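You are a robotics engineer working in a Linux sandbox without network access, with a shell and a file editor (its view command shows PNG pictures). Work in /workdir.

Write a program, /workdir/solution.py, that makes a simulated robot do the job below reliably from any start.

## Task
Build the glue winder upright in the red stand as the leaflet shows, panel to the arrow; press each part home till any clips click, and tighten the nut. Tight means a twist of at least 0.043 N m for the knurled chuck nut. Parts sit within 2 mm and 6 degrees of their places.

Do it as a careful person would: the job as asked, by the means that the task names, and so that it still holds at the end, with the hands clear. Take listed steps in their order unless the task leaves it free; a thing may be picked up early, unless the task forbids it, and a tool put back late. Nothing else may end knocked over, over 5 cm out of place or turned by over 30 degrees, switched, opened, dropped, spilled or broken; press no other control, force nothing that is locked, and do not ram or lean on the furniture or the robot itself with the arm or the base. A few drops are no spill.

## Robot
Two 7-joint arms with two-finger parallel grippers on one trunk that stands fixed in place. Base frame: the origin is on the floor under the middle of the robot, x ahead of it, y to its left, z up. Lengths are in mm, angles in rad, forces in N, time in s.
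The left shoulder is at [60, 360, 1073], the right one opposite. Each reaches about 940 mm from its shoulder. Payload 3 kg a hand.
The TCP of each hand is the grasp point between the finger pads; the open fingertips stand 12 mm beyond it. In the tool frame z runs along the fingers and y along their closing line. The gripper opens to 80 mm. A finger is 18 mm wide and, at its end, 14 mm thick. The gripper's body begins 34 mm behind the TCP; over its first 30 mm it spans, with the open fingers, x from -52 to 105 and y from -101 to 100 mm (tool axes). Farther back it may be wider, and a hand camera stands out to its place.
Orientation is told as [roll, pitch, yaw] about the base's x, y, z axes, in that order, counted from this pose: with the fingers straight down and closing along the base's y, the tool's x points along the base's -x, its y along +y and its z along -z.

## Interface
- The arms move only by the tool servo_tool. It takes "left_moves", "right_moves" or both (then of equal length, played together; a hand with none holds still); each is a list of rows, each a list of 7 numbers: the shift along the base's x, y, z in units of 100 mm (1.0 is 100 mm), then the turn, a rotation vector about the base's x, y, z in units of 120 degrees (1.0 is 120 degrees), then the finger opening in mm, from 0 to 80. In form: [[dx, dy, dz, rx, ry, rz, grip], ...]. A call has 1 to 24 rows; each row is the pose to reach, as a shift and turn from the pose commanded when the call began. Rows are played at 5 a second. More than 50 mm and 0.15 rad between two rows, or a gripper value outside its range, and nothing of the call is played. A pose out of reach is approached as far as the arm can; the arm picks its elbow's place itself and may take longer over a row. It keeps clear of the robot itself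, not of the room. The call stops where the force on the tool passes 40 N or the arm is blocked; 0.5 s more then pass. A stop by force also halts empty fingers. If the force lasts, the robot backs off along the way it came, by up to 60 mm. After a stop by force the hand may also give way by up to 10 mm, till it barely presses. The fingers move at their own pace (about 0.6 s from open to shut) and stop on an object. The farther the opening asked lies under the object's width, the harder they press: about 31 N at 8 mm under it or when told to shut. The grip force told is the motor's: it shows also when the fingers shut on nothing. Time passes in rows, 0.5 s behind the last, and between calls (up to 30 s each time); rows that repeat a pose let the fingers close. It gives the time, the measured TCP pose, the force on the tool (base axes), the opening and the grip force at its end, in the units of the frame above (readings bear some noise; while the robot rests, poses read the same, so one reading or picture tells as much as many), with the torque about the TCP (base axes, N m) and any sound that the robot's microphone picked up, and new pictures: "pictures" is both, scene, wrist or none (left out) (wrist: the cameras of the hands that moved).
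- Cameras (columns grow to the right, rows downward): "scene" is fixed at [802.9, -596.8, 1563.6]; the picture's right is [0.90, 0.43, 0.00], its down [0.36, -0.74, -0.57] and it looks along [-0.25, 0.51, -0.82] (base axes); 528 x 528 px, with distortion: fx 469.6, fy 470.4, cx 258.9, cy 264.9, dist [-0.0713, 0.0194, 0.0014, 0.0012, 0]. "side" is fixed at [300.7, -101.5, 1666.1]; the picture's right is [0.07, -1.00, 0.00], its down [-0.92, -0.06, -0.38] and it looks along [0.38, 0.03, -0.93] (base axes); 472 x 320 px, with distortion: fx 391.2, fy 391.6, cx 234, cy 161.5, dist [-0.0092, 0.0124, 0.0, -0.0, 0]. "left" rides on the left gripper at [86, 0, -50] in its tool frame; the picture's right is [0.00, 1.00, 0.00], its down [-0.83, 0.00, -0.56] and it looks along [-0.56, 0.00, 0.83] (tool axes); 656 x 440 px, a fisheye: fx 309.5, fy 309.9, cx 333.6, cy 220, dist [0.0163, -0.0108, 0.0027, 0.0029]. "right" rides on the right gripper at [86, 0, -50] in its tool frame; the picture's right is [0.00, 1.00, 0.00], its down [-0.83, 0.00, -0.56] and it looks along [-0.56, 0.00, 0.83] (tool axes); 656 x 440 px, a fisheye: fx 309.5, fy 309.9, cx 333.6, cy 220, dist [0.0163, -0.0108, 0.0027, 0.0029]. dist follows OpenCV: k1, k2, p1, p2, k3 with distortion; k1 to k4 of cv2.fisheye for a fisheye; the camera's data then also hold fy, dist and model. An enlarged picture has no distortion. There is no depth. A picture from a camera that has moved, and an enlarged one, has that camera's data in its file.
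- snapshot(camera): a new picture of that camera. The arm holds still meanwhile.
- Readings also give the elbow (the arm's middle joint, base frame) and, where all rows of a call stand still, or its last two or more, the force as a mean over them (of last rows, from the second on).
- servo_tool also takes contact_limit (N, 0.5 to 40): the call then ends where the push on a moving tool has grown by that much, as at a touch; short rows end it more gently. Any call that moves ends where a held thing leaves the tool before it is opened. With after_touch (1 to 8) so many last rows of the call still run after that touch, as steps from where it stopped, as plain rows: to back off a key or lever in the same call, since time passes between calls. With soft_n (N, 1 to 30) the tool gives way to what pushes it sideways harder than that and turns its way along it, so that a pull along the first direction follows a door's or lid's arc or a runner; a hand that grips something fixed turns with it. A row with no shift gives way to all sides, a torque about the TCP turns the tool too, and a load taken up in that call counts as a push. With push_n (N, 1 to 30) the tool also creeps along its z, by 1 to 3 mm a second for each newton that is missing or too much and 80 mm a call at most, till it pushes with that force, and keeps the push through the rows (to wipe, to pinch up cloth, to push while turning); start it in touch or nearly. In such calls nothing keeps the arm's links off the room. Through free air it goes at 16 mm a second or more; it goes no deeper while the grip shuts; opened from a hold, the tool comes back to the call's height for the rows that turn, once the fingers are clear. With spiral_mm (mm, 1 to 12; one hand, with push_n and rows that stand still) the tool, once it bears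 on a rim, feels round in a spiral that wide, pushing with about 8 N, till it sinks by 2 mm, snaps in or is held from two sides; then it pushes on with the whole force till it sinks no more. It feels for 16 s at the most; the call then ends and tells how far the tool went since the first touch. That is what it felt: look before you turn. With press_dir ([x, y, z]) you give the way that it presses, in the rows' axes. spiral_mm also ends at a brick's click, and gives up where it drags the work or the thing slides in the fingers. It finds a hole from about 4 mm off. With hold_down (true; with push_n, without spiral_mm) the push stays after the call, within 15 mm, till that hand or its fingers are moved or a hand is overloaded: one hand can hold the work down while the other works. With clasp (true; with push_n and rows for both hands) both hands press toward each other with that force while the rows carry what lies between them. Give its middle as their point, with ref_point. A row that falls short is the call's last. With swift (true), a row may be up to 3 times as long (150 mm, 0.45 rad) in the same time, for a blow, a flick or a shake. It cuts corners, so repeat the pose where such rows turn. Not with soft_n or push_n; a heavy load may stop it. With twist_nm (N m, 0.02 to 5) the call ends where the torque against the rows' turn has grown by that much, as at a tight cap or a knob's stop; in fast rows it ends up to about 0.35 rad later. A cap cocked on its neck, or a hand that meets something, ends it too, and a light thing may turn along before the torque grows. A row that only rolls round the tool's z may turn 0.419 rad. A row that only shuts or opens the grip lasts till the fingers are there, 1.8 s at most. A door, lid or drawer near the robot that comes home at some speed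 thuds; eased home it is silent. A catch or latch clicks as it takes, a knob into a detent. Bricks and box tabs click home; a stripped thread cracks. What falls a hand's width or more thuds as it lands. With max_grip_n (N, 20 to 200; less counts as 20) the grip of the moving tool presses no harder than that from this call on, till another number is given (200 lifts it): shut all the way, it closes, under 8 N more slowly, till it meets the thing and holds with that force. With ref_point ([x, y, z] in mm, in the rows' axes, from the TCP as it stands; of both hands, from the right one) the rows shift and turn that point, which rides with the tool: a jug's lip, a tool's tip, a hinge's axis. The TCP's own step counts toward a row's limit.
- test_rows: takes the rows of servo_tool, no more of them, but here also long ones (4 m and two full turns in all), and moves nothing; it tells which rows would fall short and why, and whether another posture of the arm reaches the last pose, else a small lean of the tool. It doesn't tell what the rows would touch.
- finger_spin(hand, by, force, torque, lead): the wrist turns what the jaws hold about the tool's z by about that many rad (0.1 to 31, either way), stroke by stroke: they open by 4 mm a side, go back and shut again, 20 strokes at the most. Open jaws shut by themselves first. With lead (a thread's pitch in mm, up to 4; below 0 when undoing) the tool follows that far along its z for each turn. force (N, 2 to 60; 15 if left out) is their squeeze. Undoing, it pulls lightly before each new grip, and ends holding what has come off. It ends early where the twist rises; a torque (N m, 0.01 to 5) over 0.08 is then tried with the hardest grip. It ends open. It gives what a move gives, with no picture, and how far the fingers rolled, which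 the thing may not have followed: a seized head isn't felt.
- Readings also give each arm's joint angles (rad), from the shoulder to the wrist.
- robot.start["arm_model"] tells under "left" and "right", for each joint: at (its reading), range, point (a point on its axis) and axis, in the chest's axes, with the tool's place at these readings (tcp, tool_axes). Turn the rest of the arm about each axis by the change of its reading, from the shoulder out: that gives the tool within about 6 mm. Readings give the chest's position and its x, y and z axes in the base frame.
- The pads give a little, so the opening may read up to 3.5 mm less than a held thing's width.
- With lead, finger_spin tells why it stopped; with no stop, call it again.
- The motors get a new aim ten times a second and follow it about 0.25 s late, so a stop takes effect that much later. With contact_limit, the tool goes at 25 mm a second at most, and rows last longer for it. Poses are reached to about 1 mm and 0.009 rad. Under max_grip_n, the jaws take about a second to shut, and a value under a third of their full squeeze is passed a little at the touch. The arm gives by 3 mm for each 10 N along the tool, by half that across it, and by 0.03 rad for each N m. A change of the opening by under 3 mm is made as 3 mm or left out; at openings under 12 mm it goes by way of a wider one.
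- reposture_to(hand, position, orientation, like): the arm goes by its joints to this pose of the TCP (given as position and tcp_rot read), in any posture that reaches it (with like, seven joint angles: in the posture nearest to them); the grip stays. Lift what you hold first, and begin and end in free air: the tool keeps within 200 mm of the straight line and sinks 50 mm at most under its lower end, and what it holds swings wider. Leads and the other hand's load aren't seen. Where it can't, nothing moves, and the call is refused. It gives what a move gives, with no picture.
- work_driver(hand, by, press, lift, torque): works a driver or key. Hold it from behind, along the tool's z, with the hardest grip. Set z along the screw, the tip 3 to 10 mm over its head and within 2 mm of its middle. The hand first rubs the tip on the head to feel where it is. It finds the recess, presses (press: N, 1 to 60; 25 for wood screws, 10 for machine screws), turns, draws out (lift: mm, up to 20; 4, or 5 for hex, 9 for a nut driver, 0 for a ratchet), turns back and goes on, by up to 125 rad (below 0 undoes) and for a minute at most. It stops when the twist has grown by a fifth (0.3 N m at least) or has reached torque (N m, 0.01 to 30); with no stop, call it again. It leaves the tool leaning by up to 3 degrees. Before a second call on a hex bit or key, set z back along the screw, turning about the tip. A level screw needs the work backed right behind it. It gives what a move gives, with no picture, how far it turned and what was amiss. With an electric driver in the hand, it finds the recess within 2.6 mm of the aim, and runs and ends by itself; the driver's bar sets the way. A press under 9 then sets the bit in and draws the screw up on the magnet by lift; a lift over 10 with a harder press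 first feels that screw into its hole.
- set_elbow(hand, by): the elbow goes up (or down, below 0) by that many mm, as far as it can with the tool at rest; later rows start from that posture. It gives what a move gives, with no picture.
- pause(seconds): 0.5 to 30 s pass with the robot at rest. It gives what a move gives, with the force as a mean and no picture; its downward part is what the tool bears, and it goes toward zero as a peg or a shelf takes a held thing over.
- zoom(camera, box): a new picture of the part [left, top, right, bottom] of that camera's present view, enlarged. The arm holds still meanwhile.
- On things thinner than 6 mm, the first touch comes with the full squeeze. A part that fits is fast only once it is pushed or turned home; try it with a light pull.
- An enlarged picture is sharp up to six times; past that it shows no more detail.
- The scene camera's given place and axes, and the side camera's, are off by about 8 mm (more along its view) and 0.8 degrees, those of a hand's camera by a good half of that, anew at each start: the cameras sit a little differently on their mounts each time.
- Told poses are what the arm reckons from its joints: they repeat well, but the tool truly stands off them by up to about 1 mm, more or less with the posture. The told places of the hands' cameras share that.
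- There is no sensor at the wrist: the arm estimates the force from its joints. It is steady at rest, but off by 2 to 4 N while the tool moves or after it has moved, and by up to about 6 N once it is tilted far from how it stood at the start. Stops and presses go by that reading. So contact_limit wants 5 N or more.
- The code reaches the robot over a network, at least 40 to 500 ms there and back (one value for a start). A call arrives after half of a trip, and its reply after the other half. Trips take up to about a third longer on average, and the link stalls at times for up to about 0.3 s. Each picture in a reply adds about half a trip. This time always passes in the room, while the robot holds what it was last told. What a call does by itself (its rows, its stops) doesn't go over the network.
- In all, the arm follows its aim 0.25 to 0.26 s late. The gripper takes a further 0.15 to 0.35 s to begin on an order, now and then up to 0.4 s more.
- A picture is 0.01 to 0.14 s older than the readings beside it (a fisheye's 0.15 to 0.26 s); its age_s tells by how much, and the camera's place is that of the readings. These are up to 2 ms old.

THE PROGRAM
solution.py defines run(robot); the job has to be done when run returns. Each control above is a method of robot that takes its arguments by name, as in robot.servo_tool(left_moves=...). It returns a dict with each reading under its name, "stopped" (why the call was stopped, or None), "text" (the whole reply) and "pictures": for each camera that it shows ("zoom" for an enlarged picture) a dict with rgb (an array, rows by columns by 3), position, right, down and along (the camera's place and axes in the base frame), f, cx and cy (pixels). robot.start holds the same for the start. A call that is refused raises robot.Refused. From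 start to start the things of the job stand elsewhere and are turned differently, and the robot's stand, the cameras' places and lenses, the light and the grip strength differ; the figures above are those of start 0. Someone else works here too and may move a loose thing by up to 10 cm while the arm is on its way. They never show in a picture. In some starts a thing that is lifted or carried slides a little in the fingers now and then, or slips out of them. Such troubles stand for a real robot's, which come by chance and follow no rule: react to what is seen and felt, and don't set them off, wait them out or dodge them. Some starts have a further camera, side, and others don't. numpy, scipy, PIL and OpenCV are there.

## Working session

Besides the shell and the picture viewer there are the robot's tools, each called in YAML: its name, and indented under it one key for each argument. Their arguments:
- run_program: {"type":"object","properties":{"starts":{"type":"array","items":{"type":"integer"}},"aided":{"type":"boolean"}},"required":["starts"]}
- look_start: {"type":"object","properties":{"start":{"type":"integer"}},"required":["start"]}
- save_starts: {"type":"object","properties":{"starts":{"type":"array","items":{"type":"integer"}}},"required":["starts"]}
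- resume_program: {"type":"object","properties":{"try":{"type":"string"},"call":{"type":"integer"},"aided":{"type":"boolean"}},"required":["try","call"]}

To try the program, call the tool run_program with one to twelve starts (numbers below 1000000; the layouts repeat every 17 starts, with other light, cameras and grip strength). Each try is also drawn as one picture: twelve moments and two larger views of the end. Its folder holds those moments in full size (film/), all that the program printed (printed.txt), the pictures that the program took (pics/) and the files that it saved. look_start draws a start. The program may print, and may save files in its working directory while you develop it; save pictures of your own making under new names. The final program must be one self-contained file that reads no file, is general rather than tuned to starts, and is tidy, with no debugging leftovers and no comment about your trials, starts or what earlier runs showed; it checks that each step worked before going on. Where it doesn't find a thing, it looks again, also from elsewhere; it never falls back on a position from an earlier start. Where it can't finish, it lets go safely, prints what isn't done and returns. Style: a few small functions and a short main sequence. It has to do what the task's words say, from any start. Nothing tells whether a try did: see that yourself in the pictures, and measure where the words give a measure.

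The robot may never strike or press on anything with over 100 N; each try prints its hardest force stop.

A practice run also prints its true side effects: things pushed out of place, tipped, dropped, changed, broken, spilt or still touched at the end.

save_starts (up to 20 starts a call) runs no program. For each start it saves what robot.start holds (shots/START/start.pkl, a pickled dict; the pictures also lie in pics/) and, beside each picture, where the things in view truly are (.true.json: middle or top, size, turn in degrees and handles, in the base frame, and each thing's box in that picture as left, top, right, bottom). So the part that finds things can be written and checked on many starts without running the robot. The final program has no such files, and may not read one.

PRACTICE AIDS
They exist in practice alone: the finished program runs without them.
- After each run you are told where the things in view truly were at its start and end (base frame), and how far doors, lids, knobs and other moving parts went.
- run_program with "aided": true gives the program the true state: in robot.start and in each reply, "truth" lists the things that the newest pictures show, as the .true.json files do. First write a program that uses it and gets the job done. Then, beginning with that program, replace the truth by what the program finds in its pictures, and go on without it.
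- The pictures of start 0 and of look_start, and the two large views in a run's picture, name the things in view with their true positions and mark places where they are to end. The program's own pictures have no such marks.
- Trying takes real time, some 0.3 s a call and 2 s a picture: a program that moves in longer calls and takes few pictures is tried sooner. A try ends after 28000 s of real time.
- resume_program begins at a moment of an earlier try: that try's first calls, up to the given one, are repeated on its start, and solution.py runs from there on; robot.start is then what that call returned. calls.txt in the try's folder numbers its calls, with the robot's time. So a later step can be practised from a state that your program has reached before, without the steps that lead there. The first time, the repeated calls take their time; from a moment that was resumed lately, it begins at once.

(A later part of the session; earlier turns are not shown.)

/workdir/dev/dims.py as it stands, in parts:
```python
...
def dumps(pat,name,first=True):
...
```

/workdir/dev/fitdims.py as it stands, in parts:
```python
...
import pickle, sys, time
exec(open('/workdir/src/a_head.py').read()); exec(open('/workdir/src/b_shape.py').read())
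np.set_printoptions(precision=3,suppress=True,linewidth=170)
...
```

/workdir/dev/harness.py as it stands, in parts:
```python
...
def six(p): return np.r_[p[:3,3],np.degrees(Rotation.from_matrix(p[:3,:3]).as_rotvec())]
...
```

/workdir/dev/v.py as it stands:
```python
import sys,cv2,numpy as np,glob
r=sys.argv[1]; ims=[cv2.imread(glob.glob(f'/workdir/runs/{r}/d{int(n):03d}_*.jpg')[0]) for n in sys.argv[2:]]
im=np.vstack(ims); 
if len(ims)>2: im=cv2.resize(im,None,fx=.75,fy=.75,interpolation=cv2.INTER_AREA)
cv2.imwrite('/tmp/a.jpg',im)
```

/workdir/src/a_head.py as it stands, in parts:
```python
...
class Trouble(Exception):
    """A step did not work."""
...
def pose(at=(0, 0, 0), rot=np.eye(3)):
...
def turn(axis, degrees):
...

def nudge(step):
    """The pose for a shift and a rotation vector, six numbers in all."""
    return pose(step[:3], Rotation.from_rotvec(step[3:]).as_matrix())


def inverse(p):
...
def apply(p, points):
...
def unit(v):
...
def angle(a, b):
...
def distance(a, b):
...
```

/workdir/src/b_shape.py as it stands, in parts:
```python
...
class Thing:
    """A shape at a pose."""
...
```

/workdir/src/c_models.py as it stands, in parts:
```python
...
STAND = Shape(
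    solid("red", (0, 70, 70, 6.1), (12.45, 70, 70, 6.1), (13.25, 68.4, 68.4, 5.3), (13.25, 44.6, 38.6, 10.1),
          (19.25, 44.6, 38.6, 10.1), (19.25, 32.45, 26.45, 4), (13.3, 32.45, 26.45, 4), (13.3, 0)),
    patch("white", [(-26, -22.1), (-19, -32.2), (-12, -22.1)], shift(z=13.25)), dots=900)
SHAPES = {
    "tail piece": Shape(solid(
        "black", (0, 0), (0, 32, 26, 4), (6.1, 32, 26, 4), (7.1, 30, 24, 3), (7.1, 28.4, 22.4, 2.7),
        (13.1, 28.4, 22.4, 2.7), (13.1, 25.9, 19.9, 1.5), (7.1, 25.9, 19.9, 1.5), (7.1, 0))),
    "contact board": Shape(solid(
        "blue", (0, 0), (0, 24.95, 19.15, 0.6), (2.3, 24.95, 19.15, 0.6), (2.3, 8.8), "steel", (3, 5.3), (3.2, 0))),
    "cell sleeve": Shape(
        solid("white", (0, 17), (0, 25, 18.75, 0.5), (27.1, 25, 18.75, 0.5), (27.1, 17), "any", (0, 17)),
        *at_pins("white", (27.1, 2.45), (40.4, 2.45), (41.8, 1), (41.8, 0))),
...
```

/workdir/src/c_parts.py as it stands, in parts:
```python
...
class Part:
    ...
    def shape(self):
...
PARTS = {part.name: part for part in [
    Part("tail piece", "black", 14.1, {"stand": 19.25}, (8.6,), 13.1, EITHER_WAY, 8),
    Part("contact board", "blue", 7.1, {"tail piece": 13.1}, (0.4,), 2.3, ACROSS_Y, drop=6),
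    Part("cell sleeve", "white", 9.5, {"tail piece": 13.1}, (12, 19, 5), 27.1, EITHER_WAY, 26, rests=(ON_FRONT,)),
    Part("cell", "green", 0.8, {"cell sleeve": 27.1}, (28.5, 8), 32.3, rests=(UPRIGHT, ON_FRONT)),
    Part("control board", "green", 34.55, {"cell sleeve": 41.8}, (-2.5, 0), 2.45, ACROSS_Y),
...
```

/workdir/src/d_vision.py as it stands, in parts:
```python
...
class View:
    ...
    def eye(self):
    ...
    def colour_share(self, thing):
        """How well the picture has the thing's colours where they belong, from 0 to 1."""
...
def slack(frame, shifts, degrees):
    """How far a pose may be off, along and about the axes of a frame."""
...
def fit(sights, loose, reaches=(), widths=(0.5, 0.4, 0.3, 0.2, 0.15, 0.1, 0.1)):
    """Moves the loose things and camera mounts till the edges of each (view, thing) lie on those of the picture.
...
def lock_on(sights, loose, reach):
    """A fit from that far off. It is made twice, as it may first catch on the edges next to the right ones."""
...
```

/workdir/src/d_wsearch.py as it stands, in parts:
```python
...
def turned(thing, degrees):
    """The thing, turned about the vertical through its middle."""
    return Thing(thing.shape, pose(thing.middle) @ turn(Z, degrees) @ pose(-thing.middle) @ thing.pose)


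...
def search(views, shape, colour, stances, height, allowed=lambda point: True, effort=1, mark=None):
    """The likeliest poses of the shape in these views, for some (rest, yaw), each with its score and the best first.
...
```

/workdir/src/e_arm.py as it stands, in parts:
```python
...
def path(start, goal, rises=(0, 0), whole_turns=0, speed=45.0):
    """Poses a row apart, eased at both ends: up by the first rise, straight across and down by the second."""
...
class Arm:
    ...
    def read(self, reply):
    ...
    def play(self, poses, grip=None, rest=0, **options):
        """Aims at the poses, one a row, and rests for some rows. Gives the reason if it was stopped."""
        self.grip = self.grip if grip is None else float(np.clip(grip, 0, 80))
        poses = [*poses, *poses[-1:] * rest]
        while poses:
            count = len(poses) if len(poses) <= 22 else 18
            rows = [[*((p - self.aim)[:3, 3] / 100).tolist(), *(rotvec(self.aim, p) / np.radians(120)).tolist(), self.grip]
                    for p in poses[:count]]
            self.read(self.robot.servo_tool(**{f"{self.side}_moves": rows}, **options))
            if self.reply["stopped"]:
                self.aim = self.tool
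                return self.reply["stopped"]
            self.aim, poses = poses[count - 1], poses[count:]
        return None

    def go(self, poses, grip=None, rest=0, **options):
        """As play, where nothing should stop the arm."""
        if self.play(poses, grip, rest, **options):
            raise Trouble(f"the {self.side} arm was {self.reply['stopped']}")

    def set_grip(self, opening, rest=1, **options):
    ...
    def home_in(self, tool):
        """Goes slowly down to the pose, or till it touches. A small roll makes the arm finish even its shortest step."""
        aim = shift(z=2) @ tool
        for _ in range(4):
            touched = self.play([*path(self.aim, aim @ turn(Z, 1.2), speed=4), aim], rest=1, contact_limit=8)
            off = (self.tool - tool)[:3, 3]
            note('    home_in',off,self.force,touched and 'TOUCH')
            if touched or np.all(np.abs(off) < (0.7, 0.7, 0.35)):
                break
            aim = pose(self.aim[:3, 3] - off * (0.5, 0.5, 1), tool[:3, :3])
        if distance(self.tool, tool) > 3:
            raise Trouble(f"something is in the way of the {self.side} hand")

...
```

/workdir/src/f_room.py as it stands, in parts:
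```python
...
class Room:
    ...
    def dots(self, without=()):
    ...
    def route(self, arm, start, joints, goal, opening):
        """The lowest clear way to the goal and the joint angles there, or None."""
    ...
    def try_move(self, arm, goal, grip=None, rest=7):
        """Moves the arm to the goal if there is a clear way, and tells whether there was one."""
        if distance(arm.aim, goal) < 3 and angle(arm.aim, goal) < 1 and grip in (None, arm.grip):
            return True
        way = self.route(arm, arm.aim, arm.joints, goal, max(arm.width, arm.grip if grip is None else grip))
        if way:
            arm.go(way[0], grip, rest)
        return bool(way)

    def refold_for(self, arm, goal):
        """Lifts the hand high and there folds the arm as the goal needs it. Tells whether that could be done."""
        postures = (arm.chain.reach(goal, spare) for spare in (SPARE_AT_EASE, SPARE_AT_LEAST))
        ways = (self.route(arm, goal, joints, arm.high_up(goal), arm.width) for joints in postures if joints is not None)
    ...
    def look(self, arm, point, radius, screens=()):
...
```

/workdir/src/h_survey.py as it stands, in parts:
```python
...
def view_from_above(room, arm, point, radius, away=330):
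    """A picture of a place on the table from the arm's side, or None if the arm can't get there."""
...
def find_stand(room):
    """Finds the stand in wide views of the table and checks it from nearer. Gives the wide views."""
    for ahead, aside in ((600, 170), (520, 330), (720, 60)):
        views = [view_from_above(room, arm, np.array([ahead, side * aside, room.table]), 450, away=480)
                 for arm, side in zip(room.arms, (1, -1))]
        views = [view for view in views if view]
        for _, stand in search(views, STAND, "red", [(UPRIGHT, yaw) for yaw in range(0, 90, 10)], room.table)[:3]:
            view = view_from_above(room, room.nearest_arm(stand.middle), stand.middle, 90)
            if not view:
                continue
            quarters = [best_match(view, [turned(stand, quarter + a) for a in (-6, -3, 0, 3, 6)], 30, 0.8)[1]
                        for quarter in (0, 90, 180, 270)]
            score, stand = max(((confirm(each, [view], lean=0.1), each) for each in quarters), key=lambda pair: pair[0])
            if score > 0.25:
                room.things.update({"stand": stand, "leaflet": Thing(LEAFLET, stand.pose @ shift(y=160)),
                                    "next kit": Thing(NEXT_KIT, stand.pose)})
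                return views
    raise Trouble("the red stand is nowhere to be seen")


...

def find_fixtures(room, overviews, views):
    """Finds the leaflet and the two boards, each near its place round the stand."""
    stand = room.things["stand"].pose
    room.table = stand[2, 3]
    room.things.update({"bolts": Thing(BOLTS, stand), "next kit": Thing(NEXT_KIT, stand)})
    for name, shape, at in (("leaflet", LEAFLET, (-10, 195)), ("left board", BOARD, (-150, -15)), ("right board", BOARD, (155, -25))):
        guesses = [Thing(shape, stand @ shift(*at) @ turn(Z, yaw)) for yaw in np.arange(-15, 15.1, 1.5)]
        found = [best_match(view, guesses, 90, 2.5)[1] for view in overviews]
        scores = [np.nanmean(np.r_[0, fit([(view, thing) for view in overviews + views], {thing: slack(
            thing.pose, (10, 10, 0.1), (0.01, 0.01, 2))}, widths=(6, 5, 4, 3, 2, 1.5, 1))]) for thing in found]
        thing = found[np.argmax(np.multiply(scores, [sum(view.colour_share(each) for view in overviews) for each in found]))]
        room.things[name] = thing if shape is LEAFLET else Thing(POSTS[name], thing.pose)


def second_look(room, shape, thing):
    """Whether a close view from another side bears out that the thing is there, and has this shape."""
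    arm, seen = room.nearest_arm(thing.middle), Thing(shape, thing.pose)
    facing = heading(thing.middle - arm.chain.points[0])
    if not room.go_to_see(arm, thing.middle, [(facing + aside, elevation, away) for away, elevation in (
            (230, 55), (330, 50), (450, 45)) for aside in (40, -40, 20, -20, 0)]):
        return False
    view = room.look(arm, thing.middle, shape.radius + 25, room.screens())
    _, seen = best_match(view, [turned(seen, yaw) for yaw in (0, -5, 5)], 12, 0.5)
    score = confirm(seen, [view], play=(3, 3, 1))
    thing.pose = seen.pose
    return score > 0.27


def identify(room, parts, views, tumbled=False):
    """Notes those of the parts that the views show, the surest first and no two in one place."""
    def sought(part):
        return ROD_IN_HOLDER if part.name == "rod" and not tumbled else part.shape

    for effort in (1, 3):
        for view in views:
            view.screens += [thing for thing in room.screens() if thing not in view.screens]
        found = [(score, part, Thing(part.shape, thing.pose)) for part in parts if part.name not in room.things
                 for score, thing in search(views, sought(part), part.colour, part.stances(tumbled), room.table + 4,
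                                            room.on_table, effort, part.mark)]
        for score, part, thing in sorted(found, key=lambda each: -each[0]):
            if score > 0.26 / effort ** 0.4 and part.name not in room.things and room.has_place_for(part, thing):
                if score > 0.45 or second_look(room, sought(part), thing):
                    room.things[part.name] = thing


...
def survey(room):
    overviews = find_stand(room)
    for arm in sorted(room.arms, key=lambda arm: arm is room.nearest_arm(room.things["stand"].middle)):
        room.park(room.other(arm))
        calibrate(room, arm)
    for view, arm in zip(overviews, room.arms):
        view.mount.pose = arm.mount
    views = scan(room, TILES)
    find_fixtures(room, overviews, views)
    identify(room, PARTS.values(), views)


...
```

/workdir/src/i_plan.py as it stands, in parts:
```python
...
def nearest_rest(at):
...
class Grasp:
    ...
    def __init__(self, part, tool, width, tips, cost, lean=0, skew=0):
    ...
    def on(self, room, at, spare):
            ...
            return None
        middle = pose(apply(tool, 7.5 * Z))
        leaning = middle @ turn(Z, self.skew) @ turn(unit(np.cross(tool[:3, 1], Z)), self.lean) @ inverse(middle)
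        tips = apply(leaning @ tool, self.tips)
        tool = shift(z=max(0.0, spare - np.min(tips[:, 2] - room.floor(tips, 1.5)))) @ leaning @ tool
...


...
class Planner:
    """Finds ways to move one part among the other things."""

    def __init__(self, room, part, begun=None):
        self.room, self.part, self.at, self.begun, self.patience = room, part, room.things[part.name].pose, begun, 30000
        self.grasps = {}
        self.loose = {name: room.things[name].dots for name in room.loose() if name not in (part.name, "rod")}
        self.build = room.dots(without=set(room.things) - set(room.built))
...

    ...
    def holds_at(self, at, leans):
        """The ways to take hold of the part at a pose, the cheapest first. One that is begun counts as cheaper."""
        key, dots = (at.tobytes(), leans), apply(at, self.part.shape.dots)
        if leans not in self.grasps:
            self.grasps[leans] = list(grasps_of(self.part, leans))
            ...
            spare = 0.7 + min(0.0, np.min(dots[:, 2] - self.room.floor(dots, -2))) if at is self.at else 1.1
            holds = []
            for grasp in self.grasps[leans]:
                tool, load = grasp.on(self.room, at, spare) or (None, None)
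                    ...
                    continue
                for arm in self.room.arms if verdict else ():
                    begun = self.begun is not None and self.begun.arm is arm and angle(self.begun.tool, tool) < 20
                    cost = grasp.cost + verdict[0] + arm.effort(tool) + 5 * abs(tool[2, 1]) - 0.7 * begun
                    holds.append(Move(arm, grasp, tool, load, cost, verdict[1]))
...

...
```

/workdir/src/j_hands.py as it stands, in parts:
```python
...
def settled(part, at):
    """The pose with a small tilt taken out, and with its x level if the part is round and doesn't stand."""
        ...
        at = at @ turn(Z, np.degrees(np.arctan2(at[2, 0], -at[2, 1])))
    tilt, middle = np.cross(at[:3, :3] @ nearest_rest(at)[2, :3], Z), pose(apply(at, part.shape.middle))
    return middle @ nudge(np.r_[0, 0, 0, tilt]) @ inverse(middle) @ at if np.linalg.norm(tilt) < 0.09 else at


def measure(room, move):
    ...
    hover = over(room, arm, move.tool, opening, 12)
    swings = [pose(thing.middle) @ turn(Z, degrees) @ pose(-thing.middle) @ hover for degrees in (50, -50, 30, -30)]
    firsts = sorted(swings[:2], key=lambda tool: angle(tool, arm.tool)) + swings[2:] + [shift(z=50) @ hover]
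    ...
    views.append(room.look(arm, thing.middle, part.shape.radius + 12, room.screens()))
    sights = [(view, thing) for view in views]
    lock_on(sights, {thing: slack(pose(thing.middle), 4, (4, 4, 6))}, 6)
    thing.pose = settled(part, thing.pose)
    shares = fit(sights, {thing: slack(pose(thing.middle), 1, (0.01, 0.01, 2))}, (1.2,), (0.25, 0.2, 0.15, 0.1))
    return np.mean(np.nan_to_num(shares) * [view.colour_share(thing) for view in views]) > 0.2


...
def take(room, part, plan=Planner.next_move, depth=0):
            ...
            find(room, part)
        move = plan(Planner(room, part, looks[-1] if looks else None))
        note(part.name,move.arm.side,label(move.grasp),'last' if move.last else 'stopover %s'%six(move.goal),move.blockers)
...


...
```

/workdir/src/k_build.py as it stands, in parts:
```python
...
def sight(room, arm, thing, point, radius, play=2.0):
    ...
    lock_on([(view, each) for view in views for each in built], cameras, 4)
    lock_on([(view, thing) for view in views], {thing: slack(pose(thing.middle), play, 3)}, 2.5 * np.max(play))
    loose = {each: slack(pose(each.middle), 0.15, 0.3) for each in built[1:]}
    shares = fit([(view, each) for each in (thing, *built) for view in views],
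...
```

```bash
cd /workdir; grep -E "SEATED|^True|^False" runs/029_start26/log.txt | cut -c1-200; python3 dev/v.py 029_start26 177; tail -5 runs/030_start37/log.txt | cut -c1-700; sed -n 12,40p runs/030_start37/log.txt | cut -c1-500
```

```text
SEATED tail piece [  0.08  -0.33  14.17  -0.03   0.05 179.91] want 14.1 shown 0.62
True nut [  25.5 -138.7    8.1]/0.0
SEATED contact board [  -0.04    0.18    7.13   -0.11   -0.07 -179.42] want 7.1 shown 0.65
True tail [ 0.3 -0.3 21.2]/0.0 nut [  25.5 -139.     8.3]/0.0
  width 14.9 of 14.9 42.7
play left 4 off [ 0.04  0.3  -0.95] 0.3 [ 0.54  0.27  0.06  2.77 -0.18  0.1   1.44] left joints allow a turn about the tool's z of: [5.76, -1.571]
{'stopped': None, 'text': 'left hand would fall short: row 2 (row 2: the arm is stretched; short by 124.0 mm and 0.0 rad; no clear posture reaches the last pose from here)', 'left hand would fall short': 'row 2 (row 2: the arm is stretched; short by 124.0 mm and 0.0 rad; no clear posture reaches the last pose from here)', 'truth': [{'name': 'tail piece', 'centre': [623.0, 192.0, 747.0], 'size': [32.0, 26.0, 14.0], 'yaw': 74.0, 'tilt': 0, 'foot_top_z': [740.0, 754.0]}, {'name': 'blue contact board', 'centre': [433.0, 8.0, 754.0], 'size': [25.0, 19.0, 3.0], 'yaw': -45.0, 'tilt': 0, 'foot_top_z': [753.0, 756.0]}, {'name': 'round cell', 'centre': [594.0, -248.0, 757.0], 'size': [16.0, 16.0, 34.0
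play left 17 off [-151.26    0.6    -0.45] 0.2 [ 0.26  1.29  0.06  0.49 -0.06  1.36  0.95] left hand out of reach, approached as far as the arm can: row 14 (row 14: the arm is stretched; short by 16.0 mm and 0.0 rad)|left joints allow a turn about the tool's z of: [4.712, -1.047]
play left 1 off [-151.16    0.6    -0.65] 0.1 [ 0.25  0.94  0.07  1.12 -0.06  1.08  0.98] left joints allow a turn about the tool's z of: [4.887, -1.222]
left_finger_force: 0.0
left_joint angles: [-0.176, -0.478, -0.154, 2.482, -0.075, 1.134, -0.284]
left_elbow: [-13.9, 360.0, 1391.1]
right_position: [393.3, 10.9, 944.6]
right_tcp_rot: [-0.002, -0.195, -0.009]
right_contact_force: [-0.6, 0.6, 1.0]
right_mean force: [-0.55, 0.96, 1.18]
right_ft_torque: [-0.06, -0.02, 0.0]
right_gripper_width: 80.0
right_finger_force: 0.0
right_joint angles: [0.421, 0.003, 0.44, 2.464, -0.284, 0.565, 1.101]
right_elbow: [115.0, -296.9, 1388.9]
right joints allow a turn about the tool's z of: [0.873, -4.712]
chest position: [0.1, -0.1, 1072.9]
chest axes: [[1.0, 0.0, 0.0], [0.0, 1.0, 0.0], [0.0, 0.0, 1.0]]
gearbox left 0/0 last []
play right 13 off [-0.61 -0.08  0.8 ] 0.3 [ 0.06 -0.51 -0.37  2.48 -0.19  1.15 -0.19] right joints allow a turn about the tool's z of: [2.443, -4.189]
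play left 12 off [-0.3   0.79 -0.19] 0.2 [ 0.27  0.15  0.32  2.79 -0.23  0.21  0.59] left joints allow a turn about the tool's z of: [4.887, -2.443]
play left 8 off [0.19 0.7  0.01] 0.1 [ 0.45  0.15  0.17  2.8  -0.1   0.2   1.38] left joints allow a turn about the tool's z of: [5.76, -1.571]
 measure gearbox True moved [-0.07  0.28 -0.07] 0.1 [356.84 135.7  739.17   0.    -0.    37.74] low -1.36 vs truth [-0.16  0.7  -0.13] yaw -142.0 tilt 0.0
gearbox left 0/0 last []
play left 15 off [0.56 0.2  0.08] 0.3 [ 0.55  0.34  0.04  2.75 -0.2   0.05  1.45] left joints allow a turn about the tool's z of: [5.934, -1.571]
    home_in [0.56 0.2  2.08] [-1.3 -0.3 -0.8] None
play left 3 off [ 0.64  0.2  -0.15] 0.3 [ 0.58  0.35  0.02  2.75 -0.21  0.04  1.46] left joints allow a turn about the tool's z of: [5.934, -1.571]
    home_in [ 0.36  0.1  -0.22] [-1.3 -0.9  0.6] None
play left 1 off [ 0.64  0.3  -0.25] 0.3 [ 0.58  0.35  0.02  2.75 -0.21  0.04  1.46] left joints allow a turn about the tool's z of: [5.934, -1.571]
  width 14.9 of 14.9 42.7
play left 4 off [ 0.04  0.3  -0.95] 0.3 [ 0.54  0.27  0.06  2.77 -0.18  0.1   1.44] left joints allow a turn about the tool's z of: [5.76, -1.571]
{'stopped': None, 'text': 'left hand would fall short: row 2 (row 2: the arm is stretched; short by 124.0 mm and 0.0 rad; no clear posture reaches the last pose from here)', 'left hand would fall short': 'row 2 (row 2: the arm is stretched; short by 124.0 mm and 0.0 rad; no clear posture reaches the last pose from here)', 'truth': [{'name': 'tail piece', 'centre': [623.0, 192.0, 747.0], 'size': [32.0, 26.0, 14.0], 'yaw': 74.0, 'tilt': 0, 'foot_top_z': [740.0, 754.0]}, {'name': 'blue contact boar
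```

View /tmp/a.jpg

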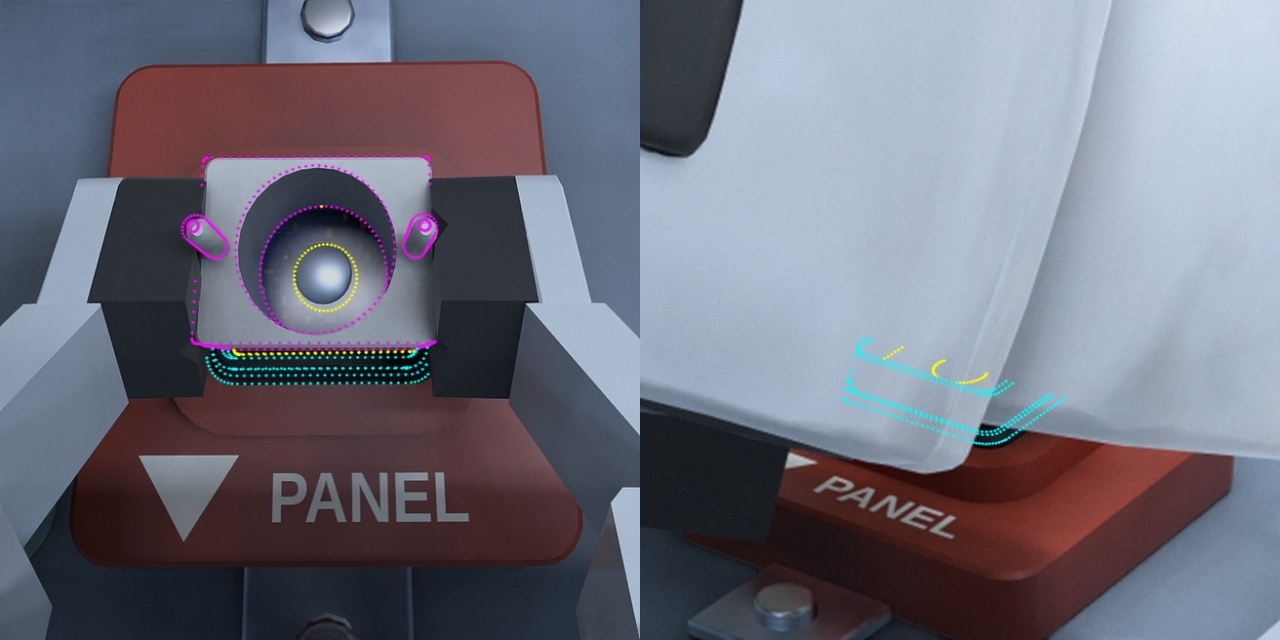

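```bash
cd /workdir; grep -B9 -A1 "SEATED contact" runs/029_start21/log.txt | cut -c1-220; grep -B12 "Traceback" runs/029_start19/log.txt | cut -c1-220; ls runs/029_start21/d1[0-9]*jpg | tr '\n' ' '; ls runs/029_start19/d*jpg | tail -8| tr '\n' ' '
```

```text
contact board left 180/0 last []
    home_in [-0.39 -0.38  2.29] [-0.4  0.7 -1.4] None
    home_in [ 0.41 -0.68 -0.61] [-0.4  0.6 -0.7] None
    home_in [ 0.41 -0.08 -0.11] [ 0.1  0.7 -0.8] None
  width 17.8 of 19.2 35.4
 sight 109 moved [-0.45 -0.09  0.63 -5.81  0.2  -0.34] build [-0.25 -0.28  0.07] in stand [  0.99  -0.51  35.49   0.08  -9.12 179.38] last [ 0.15 -0.29 14.19  0.    0.14 -0.13] 0.68
checkpoint over contact board call 109 t None cpu 81 MB 493
 sight 112 moved [0.07 0.02 0.04 0.05 0.03 0.1 ] build [ 0.19 -0.09  0.26] in stand [  0.52  -0.29  29.83  -0.17  -0.24 179.62] last [ 0.16 -0.28 14.17 -0.02  0.13 -0.15] 0.68
 sight 117 moved [ 0.05  0.49  2.48 -1.76  0.52 -0.18] build [ 0.08  0.05 -0.33] in stand [ -0.6   -0.89  25.54  -0.54  -2.65 179.94] last [ 0.11 -0.02 14.21  0.02  0.06 -0.05] 0.41
SEATED contact board [  -0.72   -0.86   11.33    0.63    2.61 -179.97] want 7.1 shown 0.41
False tail [ 0.1 -0.  21.4]/0.0 nut [ -5.6 -87.7   8.1]/0.0
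contact board right 180/0 last []
 measure contact board True moved [-0.19  0.2  -0.18] 1.1 [410.29 -74.27 752.39  -0.     0.   134.42] low 8.11 vs truth [ 0.29 -0.27 -0.01] yaw -46.0 tilt 0.0
contact board right 180/0 last []
    home_in [-0.09 -0.23  2.46] [ 0.1 -0.8  1.3] None
    home_in [-0.19 -0.13  0.06] [0.4 0.3 2.3] None
  width 17.8 of 19.2 32.4
 sight 112 moved [-1.71  0.2   0.61  3.14  0.34 -0.39] build [ 0.05 -0.07 -0.18] in stand [  1.47  -0.37  35.87  -0.45   5.06 179.45] last [-0.26  0.09 14.14 -0.05  0.08 -0.24] 0.23
 sight 114 moved [-0.34 -0.17  0.31 -0.82  2.03  0.5 ] build [-0.   -0.    0.01] in stand [   1.81   -0.19   36.16    3.62   -3.8  -179.84] last [-0.28  0.09 14.15 -0.07  0.06 -0.25] 0.24
 sight 116 moved [ 0.08 -0.06 -0.12 -1.01  0.89  0.73] build [ 0.01 -0.01 -0.01] in stand [   1.72   -0.14   36.05    4.97   -2.22 -179.06] last [-0.27  0.08 14.14 -0.06  0.09 -0.29] 0.27
checkpoint over contact board call 116 t None cpu 60 MB 449
 sight 119 moved [ 0.96 -0.03  0.11  4.15 -1.28 -0.4 ] build [ 0.16 -0.12  0.04] in stand [ -1.57   0.41  29.83   2.31   6.62 179.49] last [-0.25  0.07 14.12 -0.05  0.1  -0.25] 0.21
 sight 121 moved [ 1.19  0.22  0.75  4.49 -2.11 -0.17] build [-0.    0.   -0.08] in stand [ -2.74   0.25  30.7    5.62  13.62 178.83] last [-0.24  0.07 14.12 -0.05  0.09 -0.24] 0.64
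Traceback (most recent call last):
runs/029_start21/d100_m.jpg runs/029_start21/d109_s.jpg runs/029_start21/d112_s.jpg runs/029_start21/d117_s.jpg runs/029_start21/d122_m.jpg runs/029_start21/d132_s.jpg runs/029_start21/d135_s.jpg runs/029_start21/d148_s.jpg runs/029_start21/d153_m.jpg runs/029_start21/d163_s.jpg runs/029_start21/d166_s.jpg runs/029_start21/d177_s.jpg runs/029_start21/d182_m.jpg runs/029_start21/d190_s.jpg runs/029_start21/d193_s.jpg runs/029_start19/d089_s.jpg runs/029_start19/d098_s.jpg runs/029_start19/d103_m.jpg runs/029_start19/d112_s.jpg runs/029_start19/d114_s.jpg runs/029_start19/d116_s.jpg runs/029_start19/d119_s.jpg runs/029_start19/d121_s.jpg 
```

```bash
cd /workdir; python3 - <<'E'
import cv2,numpy as np
a=[cv2.imread(f) for f in ('runs/029_start21/d117_s.jpg','runs/029_start19/d112_s.jpg')]
cv2.imwrite('/tmp/a.jpg',np.vstack(a))
E
```

```text
(no output)
```

View /tmp/a.jpg

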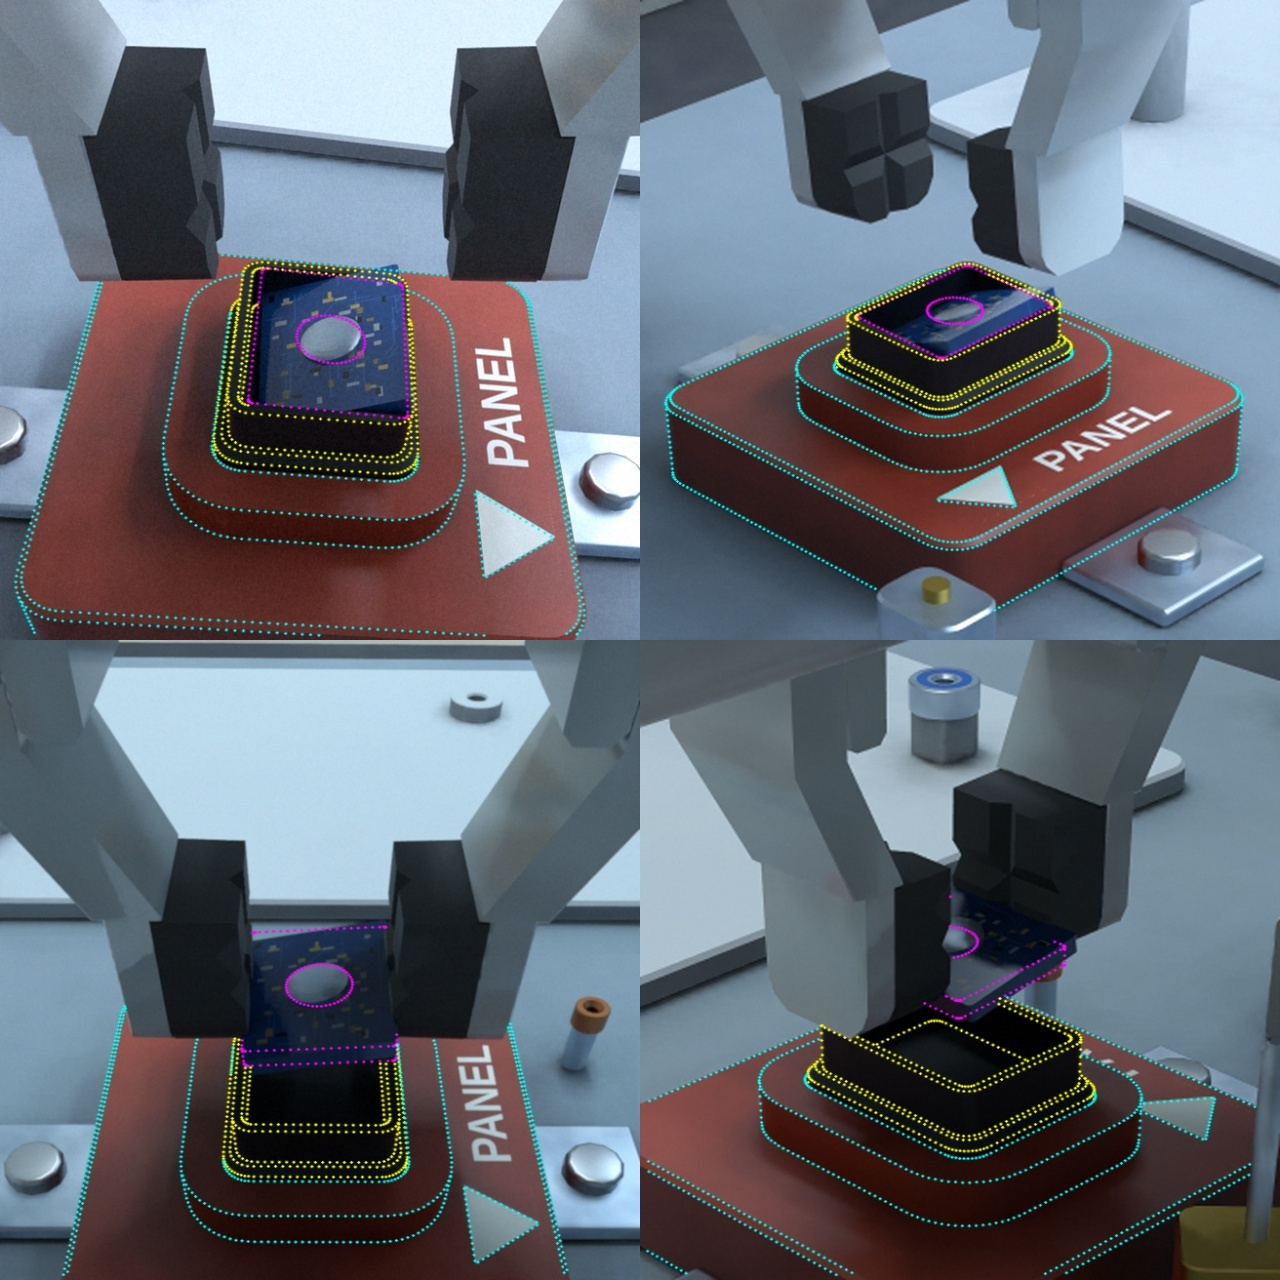

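```bash
cd /workdir; cp -r src src_0230; python3 - <<'E'
import re
def sub(f,a,b,n=1):
    s=open(f).read(); assert s.count(a)>=1,(f,a); open(f,'w').write(s.replace(a,b) if n==0 else s.replace(a,b,n))
# 1 shortfall
sub('src/e_arm.py','''Gives the reason if it was stopped."""''','''Gives the reason if it didn't get there."""''')
sub('src/e_arm.py','''            if self.reply["stopped"]:
                self.aim = self.tool
                return self.reply["stopped"]
''','''            if self.reply["stopped"] or "out of reach" in self.reply["text"]:
                self.aim = self.tool
                return self.reply["stopped"] or "at the end of its reach"
''')
sub('src/e_arm.py','''        if self.play(poses, grip, rest, **options):
            raise Trouble(f"the {self.side} arm was {self.reply['stopped']}")
''','''        reason = self.play(poses, grip, rest, **options)
        if reason:
            raise Trouble(f"the {self.side} arm was {reason}")
''')
sub('src/e_arm.py','''            touched = self.play([*path(self.aim, aim @ turn(Z, 1.2), speed=4), aim], rest=1, contact_limit=8)
            off = (self.tool - tool)[:3, 3]
''','''            self.play([*path(self.aim, aim @ turn(Z, 1.2), speed=4), aim], rest=1, contact_limit=8)
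            off, touched = (self.tool - tool)[:3, 3], self.reply["stopped"]
''')
sub('src/f_room.py','''        if distance(arm.aim, goal) < 3 and angle(arm.aim, goal) < 1 and grip in (None, arm.grip):
            return True
        way = self.route(arm, arm.aim, arm.joints, goal, max(arm.width, arm.grip if grip is None else grip))
        if way:
            arm.go(way[0], grip, rest)
        return bool(way)
''','''        if distance(arm.aim, goal) < 3 and angle(arm.aim, goal) < 1 and grip in (None, arm.grip):
            return True
        for _ in range(3):
            way = self.route(arm, arm.aim, arm.joints, goal, max(arm.width, arm.grip if grip is None else grip))
            if not way or not arm.play(way[0], grip, rest):
                return bool(way)
            if arm.reply["stopped"]:
                raise Trouble(f"the {arm.side} arm was {arm.reply['stopped']}")
        return False
''')
# 4 commit
sub('src/i_plan.py','''    def __init__(self, room, part, begun=None):
        self.room, self.part, self.at, self.begun, self.patience = room, part, room.things[part.name].pose, begun, 30000
        self.grasps = {}
''','''    def __init__(self, room, part, looks=()):
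        self.room, self.part, self.at, self.looks = room, part, room.things[part.name].pose, looks
        self.grasps, self.patience = {}, 30000
''')
sub('src/i_plan.py','''the cheapest first. One that is begun counts as cheaper."""''','''the cheapest first.

        The move for which the last look was taken counts as cheaper, and after two looks its arm keeps the task."""''')
sub('src/i_plan.py','''            holds = []
            for grasp''','''            holds, arms = [], [self.looks[-1].arm] if at is self.at and len(self.looks) > 1 else self.room.arms
            for grasp''')
sub('src/i_plan.py','''                for arm in self.room.arms if verdict else ():
                    begun = self.begun is not None and self.begun.arm is arm and angle(self.begun.tool, tool) < 20
''','''                for arm in arms if verdict else ():
                    begun = any(look.arm is arm and angle(look.tool, tool) < 20 for look in self.looks[-1:])
''')
sub('src/j_hands.py','Planner(room, part, looks[-1] if looks else None)','Planner(room, part, looks)')
# 5 survey
sub('src/c_models.py','(0, 25, 18.75, 0.5), (27.1, 25, 18.75, 0.5)','(0, 25, 18.75, 0), (27.1, 25, 18.75, 0)')
sub('src/h_survey.py','return score > 0.27','return score > 0.22')
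sub('src/h_survey.py','for effort in (1, 3):','for effort in (1, 3, 8):')
sub('src/h_survey.py','''Gives the wide views."""''','''Gives each arm's wide view."""''')
sub('src/h_survey.py','''        views = [view_from_above(room, arm, np.array([ahead, side * aside, room.table]), 450, away=480)
                 for arm, side in zip(room.arms, (1, -1))]
        views = [view for view in views if view]
        for _, stand in search(views, STAND''','''        views = {arm: view for arm, side in zip(room.arms, (1, -1))
                 if (view := view_from_above(room, arm, np.array([ahead, side * aside, room.table]), 450, away=480))}
        for _, stand in search([*views.values()], STAND''')
sub('src/h_survey.py','for view, arm in zip(overviews, room.arms):','for arm, view in overviews.items():')
sub('src/h_survey.py','find_fixtures(room, overviews, views)\n    identify','find_fixtures(room, [*overviews.values()], views)\n    identify')
# poses helper
sub('src/a_head.py','''def nudge(step):''','''def about(point, rotation):
    """The same turn, with its axis through the point."""
    return pose(point) @ rotation @ pose(-np.asarray(point))


def nudge(step):''')
sub('src/d_wsearch.py','pose(thing.middle) @ turn(Z, degrees) @ pose(-thing.middle) @ thing.pose','about(thing.middle, turn(Z, degrees)) @ thing.pose')
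sub('src/j_hands.py','pose(thing.middle) @ turn(Z, degrees) @ pose(-thing.middle) @ hover','about(thing.middle, turn(Z, degrees)) @ hover')
sub('src/j_hands.py','''    tilt, middle = np.cross(at[:3, :3] @ nearest_rest(at)[2, :3], Z), pose(apply(at, part.shape.middle))
    return middle @ nudge(np.r_[0, 0, 0, tilt]) @ inverse(middle) @ at if np.linalg.norm(tilt) < 0.09 else at
''','''    tilt = np.cross(at[:3, :3] @ nearest_rest(at)[2, :3], Z)
    return about(apply(at, part.shape.middle), nudge(np.r_[0, 0, 0, tilt])) @ at if np.linalg.norm(tilt) < 0.09 else at
''')
sub('src/i_plan.py','''        middle = pose(apply(tool, 7.5 * Z))
        leaning = middle @ turn(Z, self.skew) @ turn(unit(np.cross(tool[:3, 1], Z)), self.lean) @ inverse(middle)
''','''        leaning = about(apply(tool, 7.5 * Z), turn(Z, self.skew) @ turn(unit(np.cross(tool[:3, 1], Z)), self.lean))
''')
# best_of
open('src/d_vision.py','a').write('''

def best_of(views, thing, changes, play, degrees, reach):
    """Locks the thing on to the views. If it shows badly, it is also tried after each change of its pose."""
    best, at = 0.0, thing.pose
    for change in (np.eye(4), *changes):
        trial = Thing(thing.shape, at @ about(thing.shape.dots.mean(axis=0), change))
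        shares = lock_on([(view, trial) for view in views], {trial: slack(pose(trial.middle), play, degrees)}, reach)
        shown = [share * view.colour_share(trial) for share, view in zip(shares, views) if np.isfinite(share)]
        score = np.sum(shown) / max(len(shown), 1)
        if score > 1.1 * best:
            best, thing.pose = score, trial.pose
        if best > 0.45:
            return
''')
sub('src/j_hands.py','''    sights = [(view, thing) for view in views]
    lock_on(sights, {thing: slack(pose(thing.middle), 4, (4, 4, 6))}, 6)
    thing.pose = settled(part, thing.pose)
    shares = fit(sights, {thing: slack(pose(thing.middle), 1, (0.01, 0.01, 2))}, (1.2,), (0.25, 0.2, 0.15, 0.1))
''','''    best_of(views, thing, [turn(axis, 180) for axis in (X, Y, Z)], 4, (4, 4, 6), 6)
    thing.pose = settled(part, thing.pose)
    shares = fit([(view, thing) for view in views], {thing: slack(pose(thing.middle), 1, (0.01, 0.01, 2))},
                 (1.2,), (0.25, 0.2, 0.15, 0.1))
''')
sub('src/k_build.py','''    lock_on([(view, thing) for view in views], {thing: slack(pose(thing.middle), play, 3)}, 2.5 * np.max(play))
''','''    leans = [turn(axis, degrees / thing.shape.radius) for degrees in (150, -150, 300, -300) for axis in (X, Y)]
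    best_of(views, thing, leans, play, 3, 2.5 * np.max(play))
''')
E
cat > /tmp/t1.py <<'E'
exec(open('/workdir/dev/dims.py').read())
import time
for pat in ('runs/029_start19/d11[2469]_s.pkl','runs/029_start21/d117_s.pkl','runs/029_start35/d*_s.pkl'):
  for n in PARTS:
    for f,vs,p in dumps(pat,n)[:4 if '19' in pat else 2]:
        t=Thing(SHAPES[n],p.copy()); t0=time.time()
        leans = [turn(axis, degrees / t.shape.radius) for degrees in (150, -150, 300, -300) for axis in (X, Y)]
        best_of(vs,t,leans,2,3,5); dt=time.time()-t0
        sh=fit([(v,t) for v in vs],{t:slack(pose(t.middle),1,1.5)},widths=(.25,.2,.15,.1,.1))
        print(f[-22:],n,six(inverse(p)@t.pose),sh,np.array([v.colour_share(t) for v in vs]),'%.1fs'%dt)
E
timeout 500 python3 /tmp/t1.py
```

```text
029_start19/d112_s.pkl contact board [ 0.76  0.04  0.25  8.01  0.4  -1.06] [0.54 0.44] [0.71 0.31] 0.7s
029_start19/d114_s.pkl contact board [ 1.01  0.23 -0.21  9.04 -1.61 -1.58] [0.55 0.45] [0.7  0.36] 0.7s
029_start19/d116_s.pkl contact board [ 0.71  0.09  0.13  9.33 -0.82 -1.35] [0.43 0.41] [0.63 0.4 ] 0.6s
029_start19/d119_s.pkl contact board [ 1.49  0.27  0.8   4.51 -2.28 -0.21] [0.62 0.61] [0.67 0.44] 0.7s
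029_start21/d117_s.pkl contact board [-0.8   0.97 -0.88 20.98  0.13  2.67] [0.56 0.65] [0.85 0.65] 0.7s
029_start35/d100_s.pkl tail piece [ 0.14 -1.1   1.04  0.01  0.   -0.  ] [0.57 0.58] [0.8  0.99] 0.3s
029_start35/d103_s.pkl tail piece [ 0.01  1.05  0.12 -0.    0.    0.01] [0.55 0.55] [0.82 0.9 ] 0.2s
029_start35/d126_s.pkl contact board [ 0.55 -0.17  0.14  0.25 -0.01 -0.39] [0.63 0.59] [0.79 0.66] 0.6s
029_start35/d129_s.pkl contact board [-0.41  0.39  0.09  0.12 -0.   -0.16] [0.56 0.59] [0.82 0.77] 0.3s
029_start35/d220_s.pkl cell sleeve [-0.08 -1.36 -1.61 -0.21  0.21 -0.29] [0.68 0.43] [0.98 0.75] 0.2s
029_start35/d223_s.pkl cell sleeve [ 0.3   0.17  0.47 -0.11 -0.23  0.65] [0.55 0.56] [0.99 0.85] 0.2s
029_start35/d252_s.pkl cell [ 0.16 -0.32  0.25  0.   -0.   -0.38] [0.59 0.53] [0.84 0.89] 0.2s
029_start35/d255_s.pkl cell [-0.35 -0.47  0.28 -0.    0.01 -0.38] [0.59 0.48] [0.84 0.85] 0.6s
029_start35/d280_s.pkl control board [ 0.25 -0.17  0.04  0.   -0.   -0.  ] [0.68 0.66] [0.81 0.94] 0.3s
029_start35/d283_s.pkl control board [-0.2   0.08  0.08 -0.03 -0.    0.04] [0.65 0.68] [0.83 0.9 ] 0.3s
029_start35/d307_s.pkl motor mount [-0.39  0.07  0.19 -0.    0.   -0.01] [0.54 0.64] [0.98 0.77] 0.3s
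029_start35/d310_s.pkl motor mount [-0.14 -0.12  0.12  0.03  0.02 -0.01] [0.6  0.55] [0.98 0.77] 0.3s
029_start35/d334_s.pkl motor [0.5  0.38 0.06 0.   0.   0.  ] [0.66 0.67] [0.96 0.83] 0.2s
029_start35/d337_s.pkl motor [-0.49 -0.42 -0.01  0.    0.    0.01] [0.76 0.59] [0.96 0.72] 0.2s
029_start35/d363_s.pkl gearbox [ 0.29  0.05  0.42 -0.01  0.02 -0.19] [0.61 0.49] [0.87 0.91] 0.2s
029_start35/d366_s.pkl gearbox [ 0.01 -0.15 -0.07  0.01  0.01 -0.06] [0.61 0.47] [0.87 0.94] 0.2s
029_start35/d391_s.pkl bearing [-0.55  0.07  0.49  0.06  0.01  0.04] [0.72 0.46] [0.79 0.54] 0.6s
029_start35/d394_s.pkl bearing [ 0.38 -0.36 -0.02  0.01 -0.01  0.29] [0.73 0.29] [0.86 0.59] 0.6s
029_start35/d438_s.pkl housing [-0.52  0.59 -1.09  0.   -0.    0.  ] [0.66 0.64] [1.   0.83] 0.3s
029_start35/d441_s.pkl housing [ 0.18  0.07  0.21 -0.    0.    0.  ] [0.65 0.61] [1.   0.81] 0.3s
029_start35/d496_s.pkl nose piece [ 1.03  0.25  0.23 -0.    0.   -0.  ] [0.61 0.58] [0.99 0.9 ] 0.2s
029_start35/d499_s.pkl nose piece [-0.55 -0.2   0.    0.01  0.   -0.02] [0.6  0.56] [0.99 0.92] 0.3s
029_start35/d571_s.pkl chuck body [ 0.07 -0.77 -0.24 -0.02 -0.01  0.05] [0.61 0.51] [0.91 0.95] 0.3s
029_start35/d574_s.pkl chuck body [-0.23  0.01  0.02 -0.19 -0.02  0.04] [0.65 0.41] [0.92 0.94] 0.3s
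```

```bash
cd /workdir; for k in 0 19 21 26 35 37; do grep -B1 "checkpoint over con" runs/029_start$k/log.txt | grep sight | cut -c1-100; done; echo; for k in 0 21 35 37; do grep -B1 "checkpoint over bear" runs/029_start$k/log.txt | grep sight | cut -c1-100; done; for k in 0 19 21 26 35 37; do grep -B8 "checkpoint over contact" runs/029_start$k/log.txt | grep -E "home_in|width" | tail -2| cut -c1-100; done
```

```text
 sight 107 moved [-0.11 -0.01  0.14 -0.27  0.35 -0.02] build [-0.11 -0.59  0.25] in stand [   0.25  
 sight 201 moved [-0.56 -0.25  0.79 -4.94 -1.9  -0.32] build [ 0.04 -0.05 -0.05] in stand [  0.37  -
 sight 116 moved [ 0.08 -0.06 -0.12 -1.01  0.89  0.73] build [ 0.01 -0.01 -0.01] in stand [   1.72  
 sight 109 moved [-0.45 -0.09  0.63 -5.81  0.2  -0.34] build [-0.25 -0.28  0.07] in stand [  0.99  -
 sight 190 moved [ 0.24  0.06  0.67  5.2  -0.06  0.11] build [-0.2   0.35  0.04] in stand [   0.42  
 sight 103 moved [ 0.14  0.07 -0.16 -0.08  0.24 -0.58] build [-0.07 -0.19  0.07] in stand [ -0.27  -
 sight 126 moved [-0.42 -0.05  0.53  4.56 -0.17  1.34] build [ 0.19 -0.54 -0.09] in stand [  -0.53  
 sight 280 moved [-0.5  -0.08 -0.37  0.19 -0.36  0.22] build [ 0.06 -0.3  -0.04] in stand [   0.17  
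 sight 109 moved [-0.27 -0.01  1.13 -5.99  0.3  -0.69] build [-0.28 -0.26 -0.04] in stand [  0.5    
 sight 205 moved [-0.23  0.02  0.67  6.4  -0.05  0.12] build [-0.78  0.55  0.06] in stand [   0.54  

 sight 318 moved [ 0.11  0.05  0.68 -0.69  0.64 -0.1 ] build [ 0.37 -0.18 -0.56] in stand [ -0.27  -
 sight 391 moved [0.42 0.03 0.   0.11 0.63 0.14] build [ 0.53  0.08 -0.49] in stand [ -0.08   0.12 1
    home_in [ 0.25 -0.3  -0.18] [ 1.6  0.4 -1.8] None
  width 18.2 of 19.2 31.3
    home_in [-0.19 -0.13  0.06] [0.4 0.3 2.3] None
  width 17.8 of 19.2 32.4
    home_in [ 0.41 -0.08 -0.11] [ 0.1  0.7 -0.8] None
  width 17.8 of 19.2 35.4
    home_in [0.09 0.22 0.29] [0.6 0.2 1. ] None
  width 18.0 of 19.2 35.0
    home_in [0.16 0.05 0.09] [0.  1.  0.3] None
  width 17.9 of 19.2 35.4
    home_in [0.23 0.1  0.3 ] [-1.3 -0.9  0.3] None
  width 17.6 of 19.2 43.1
```

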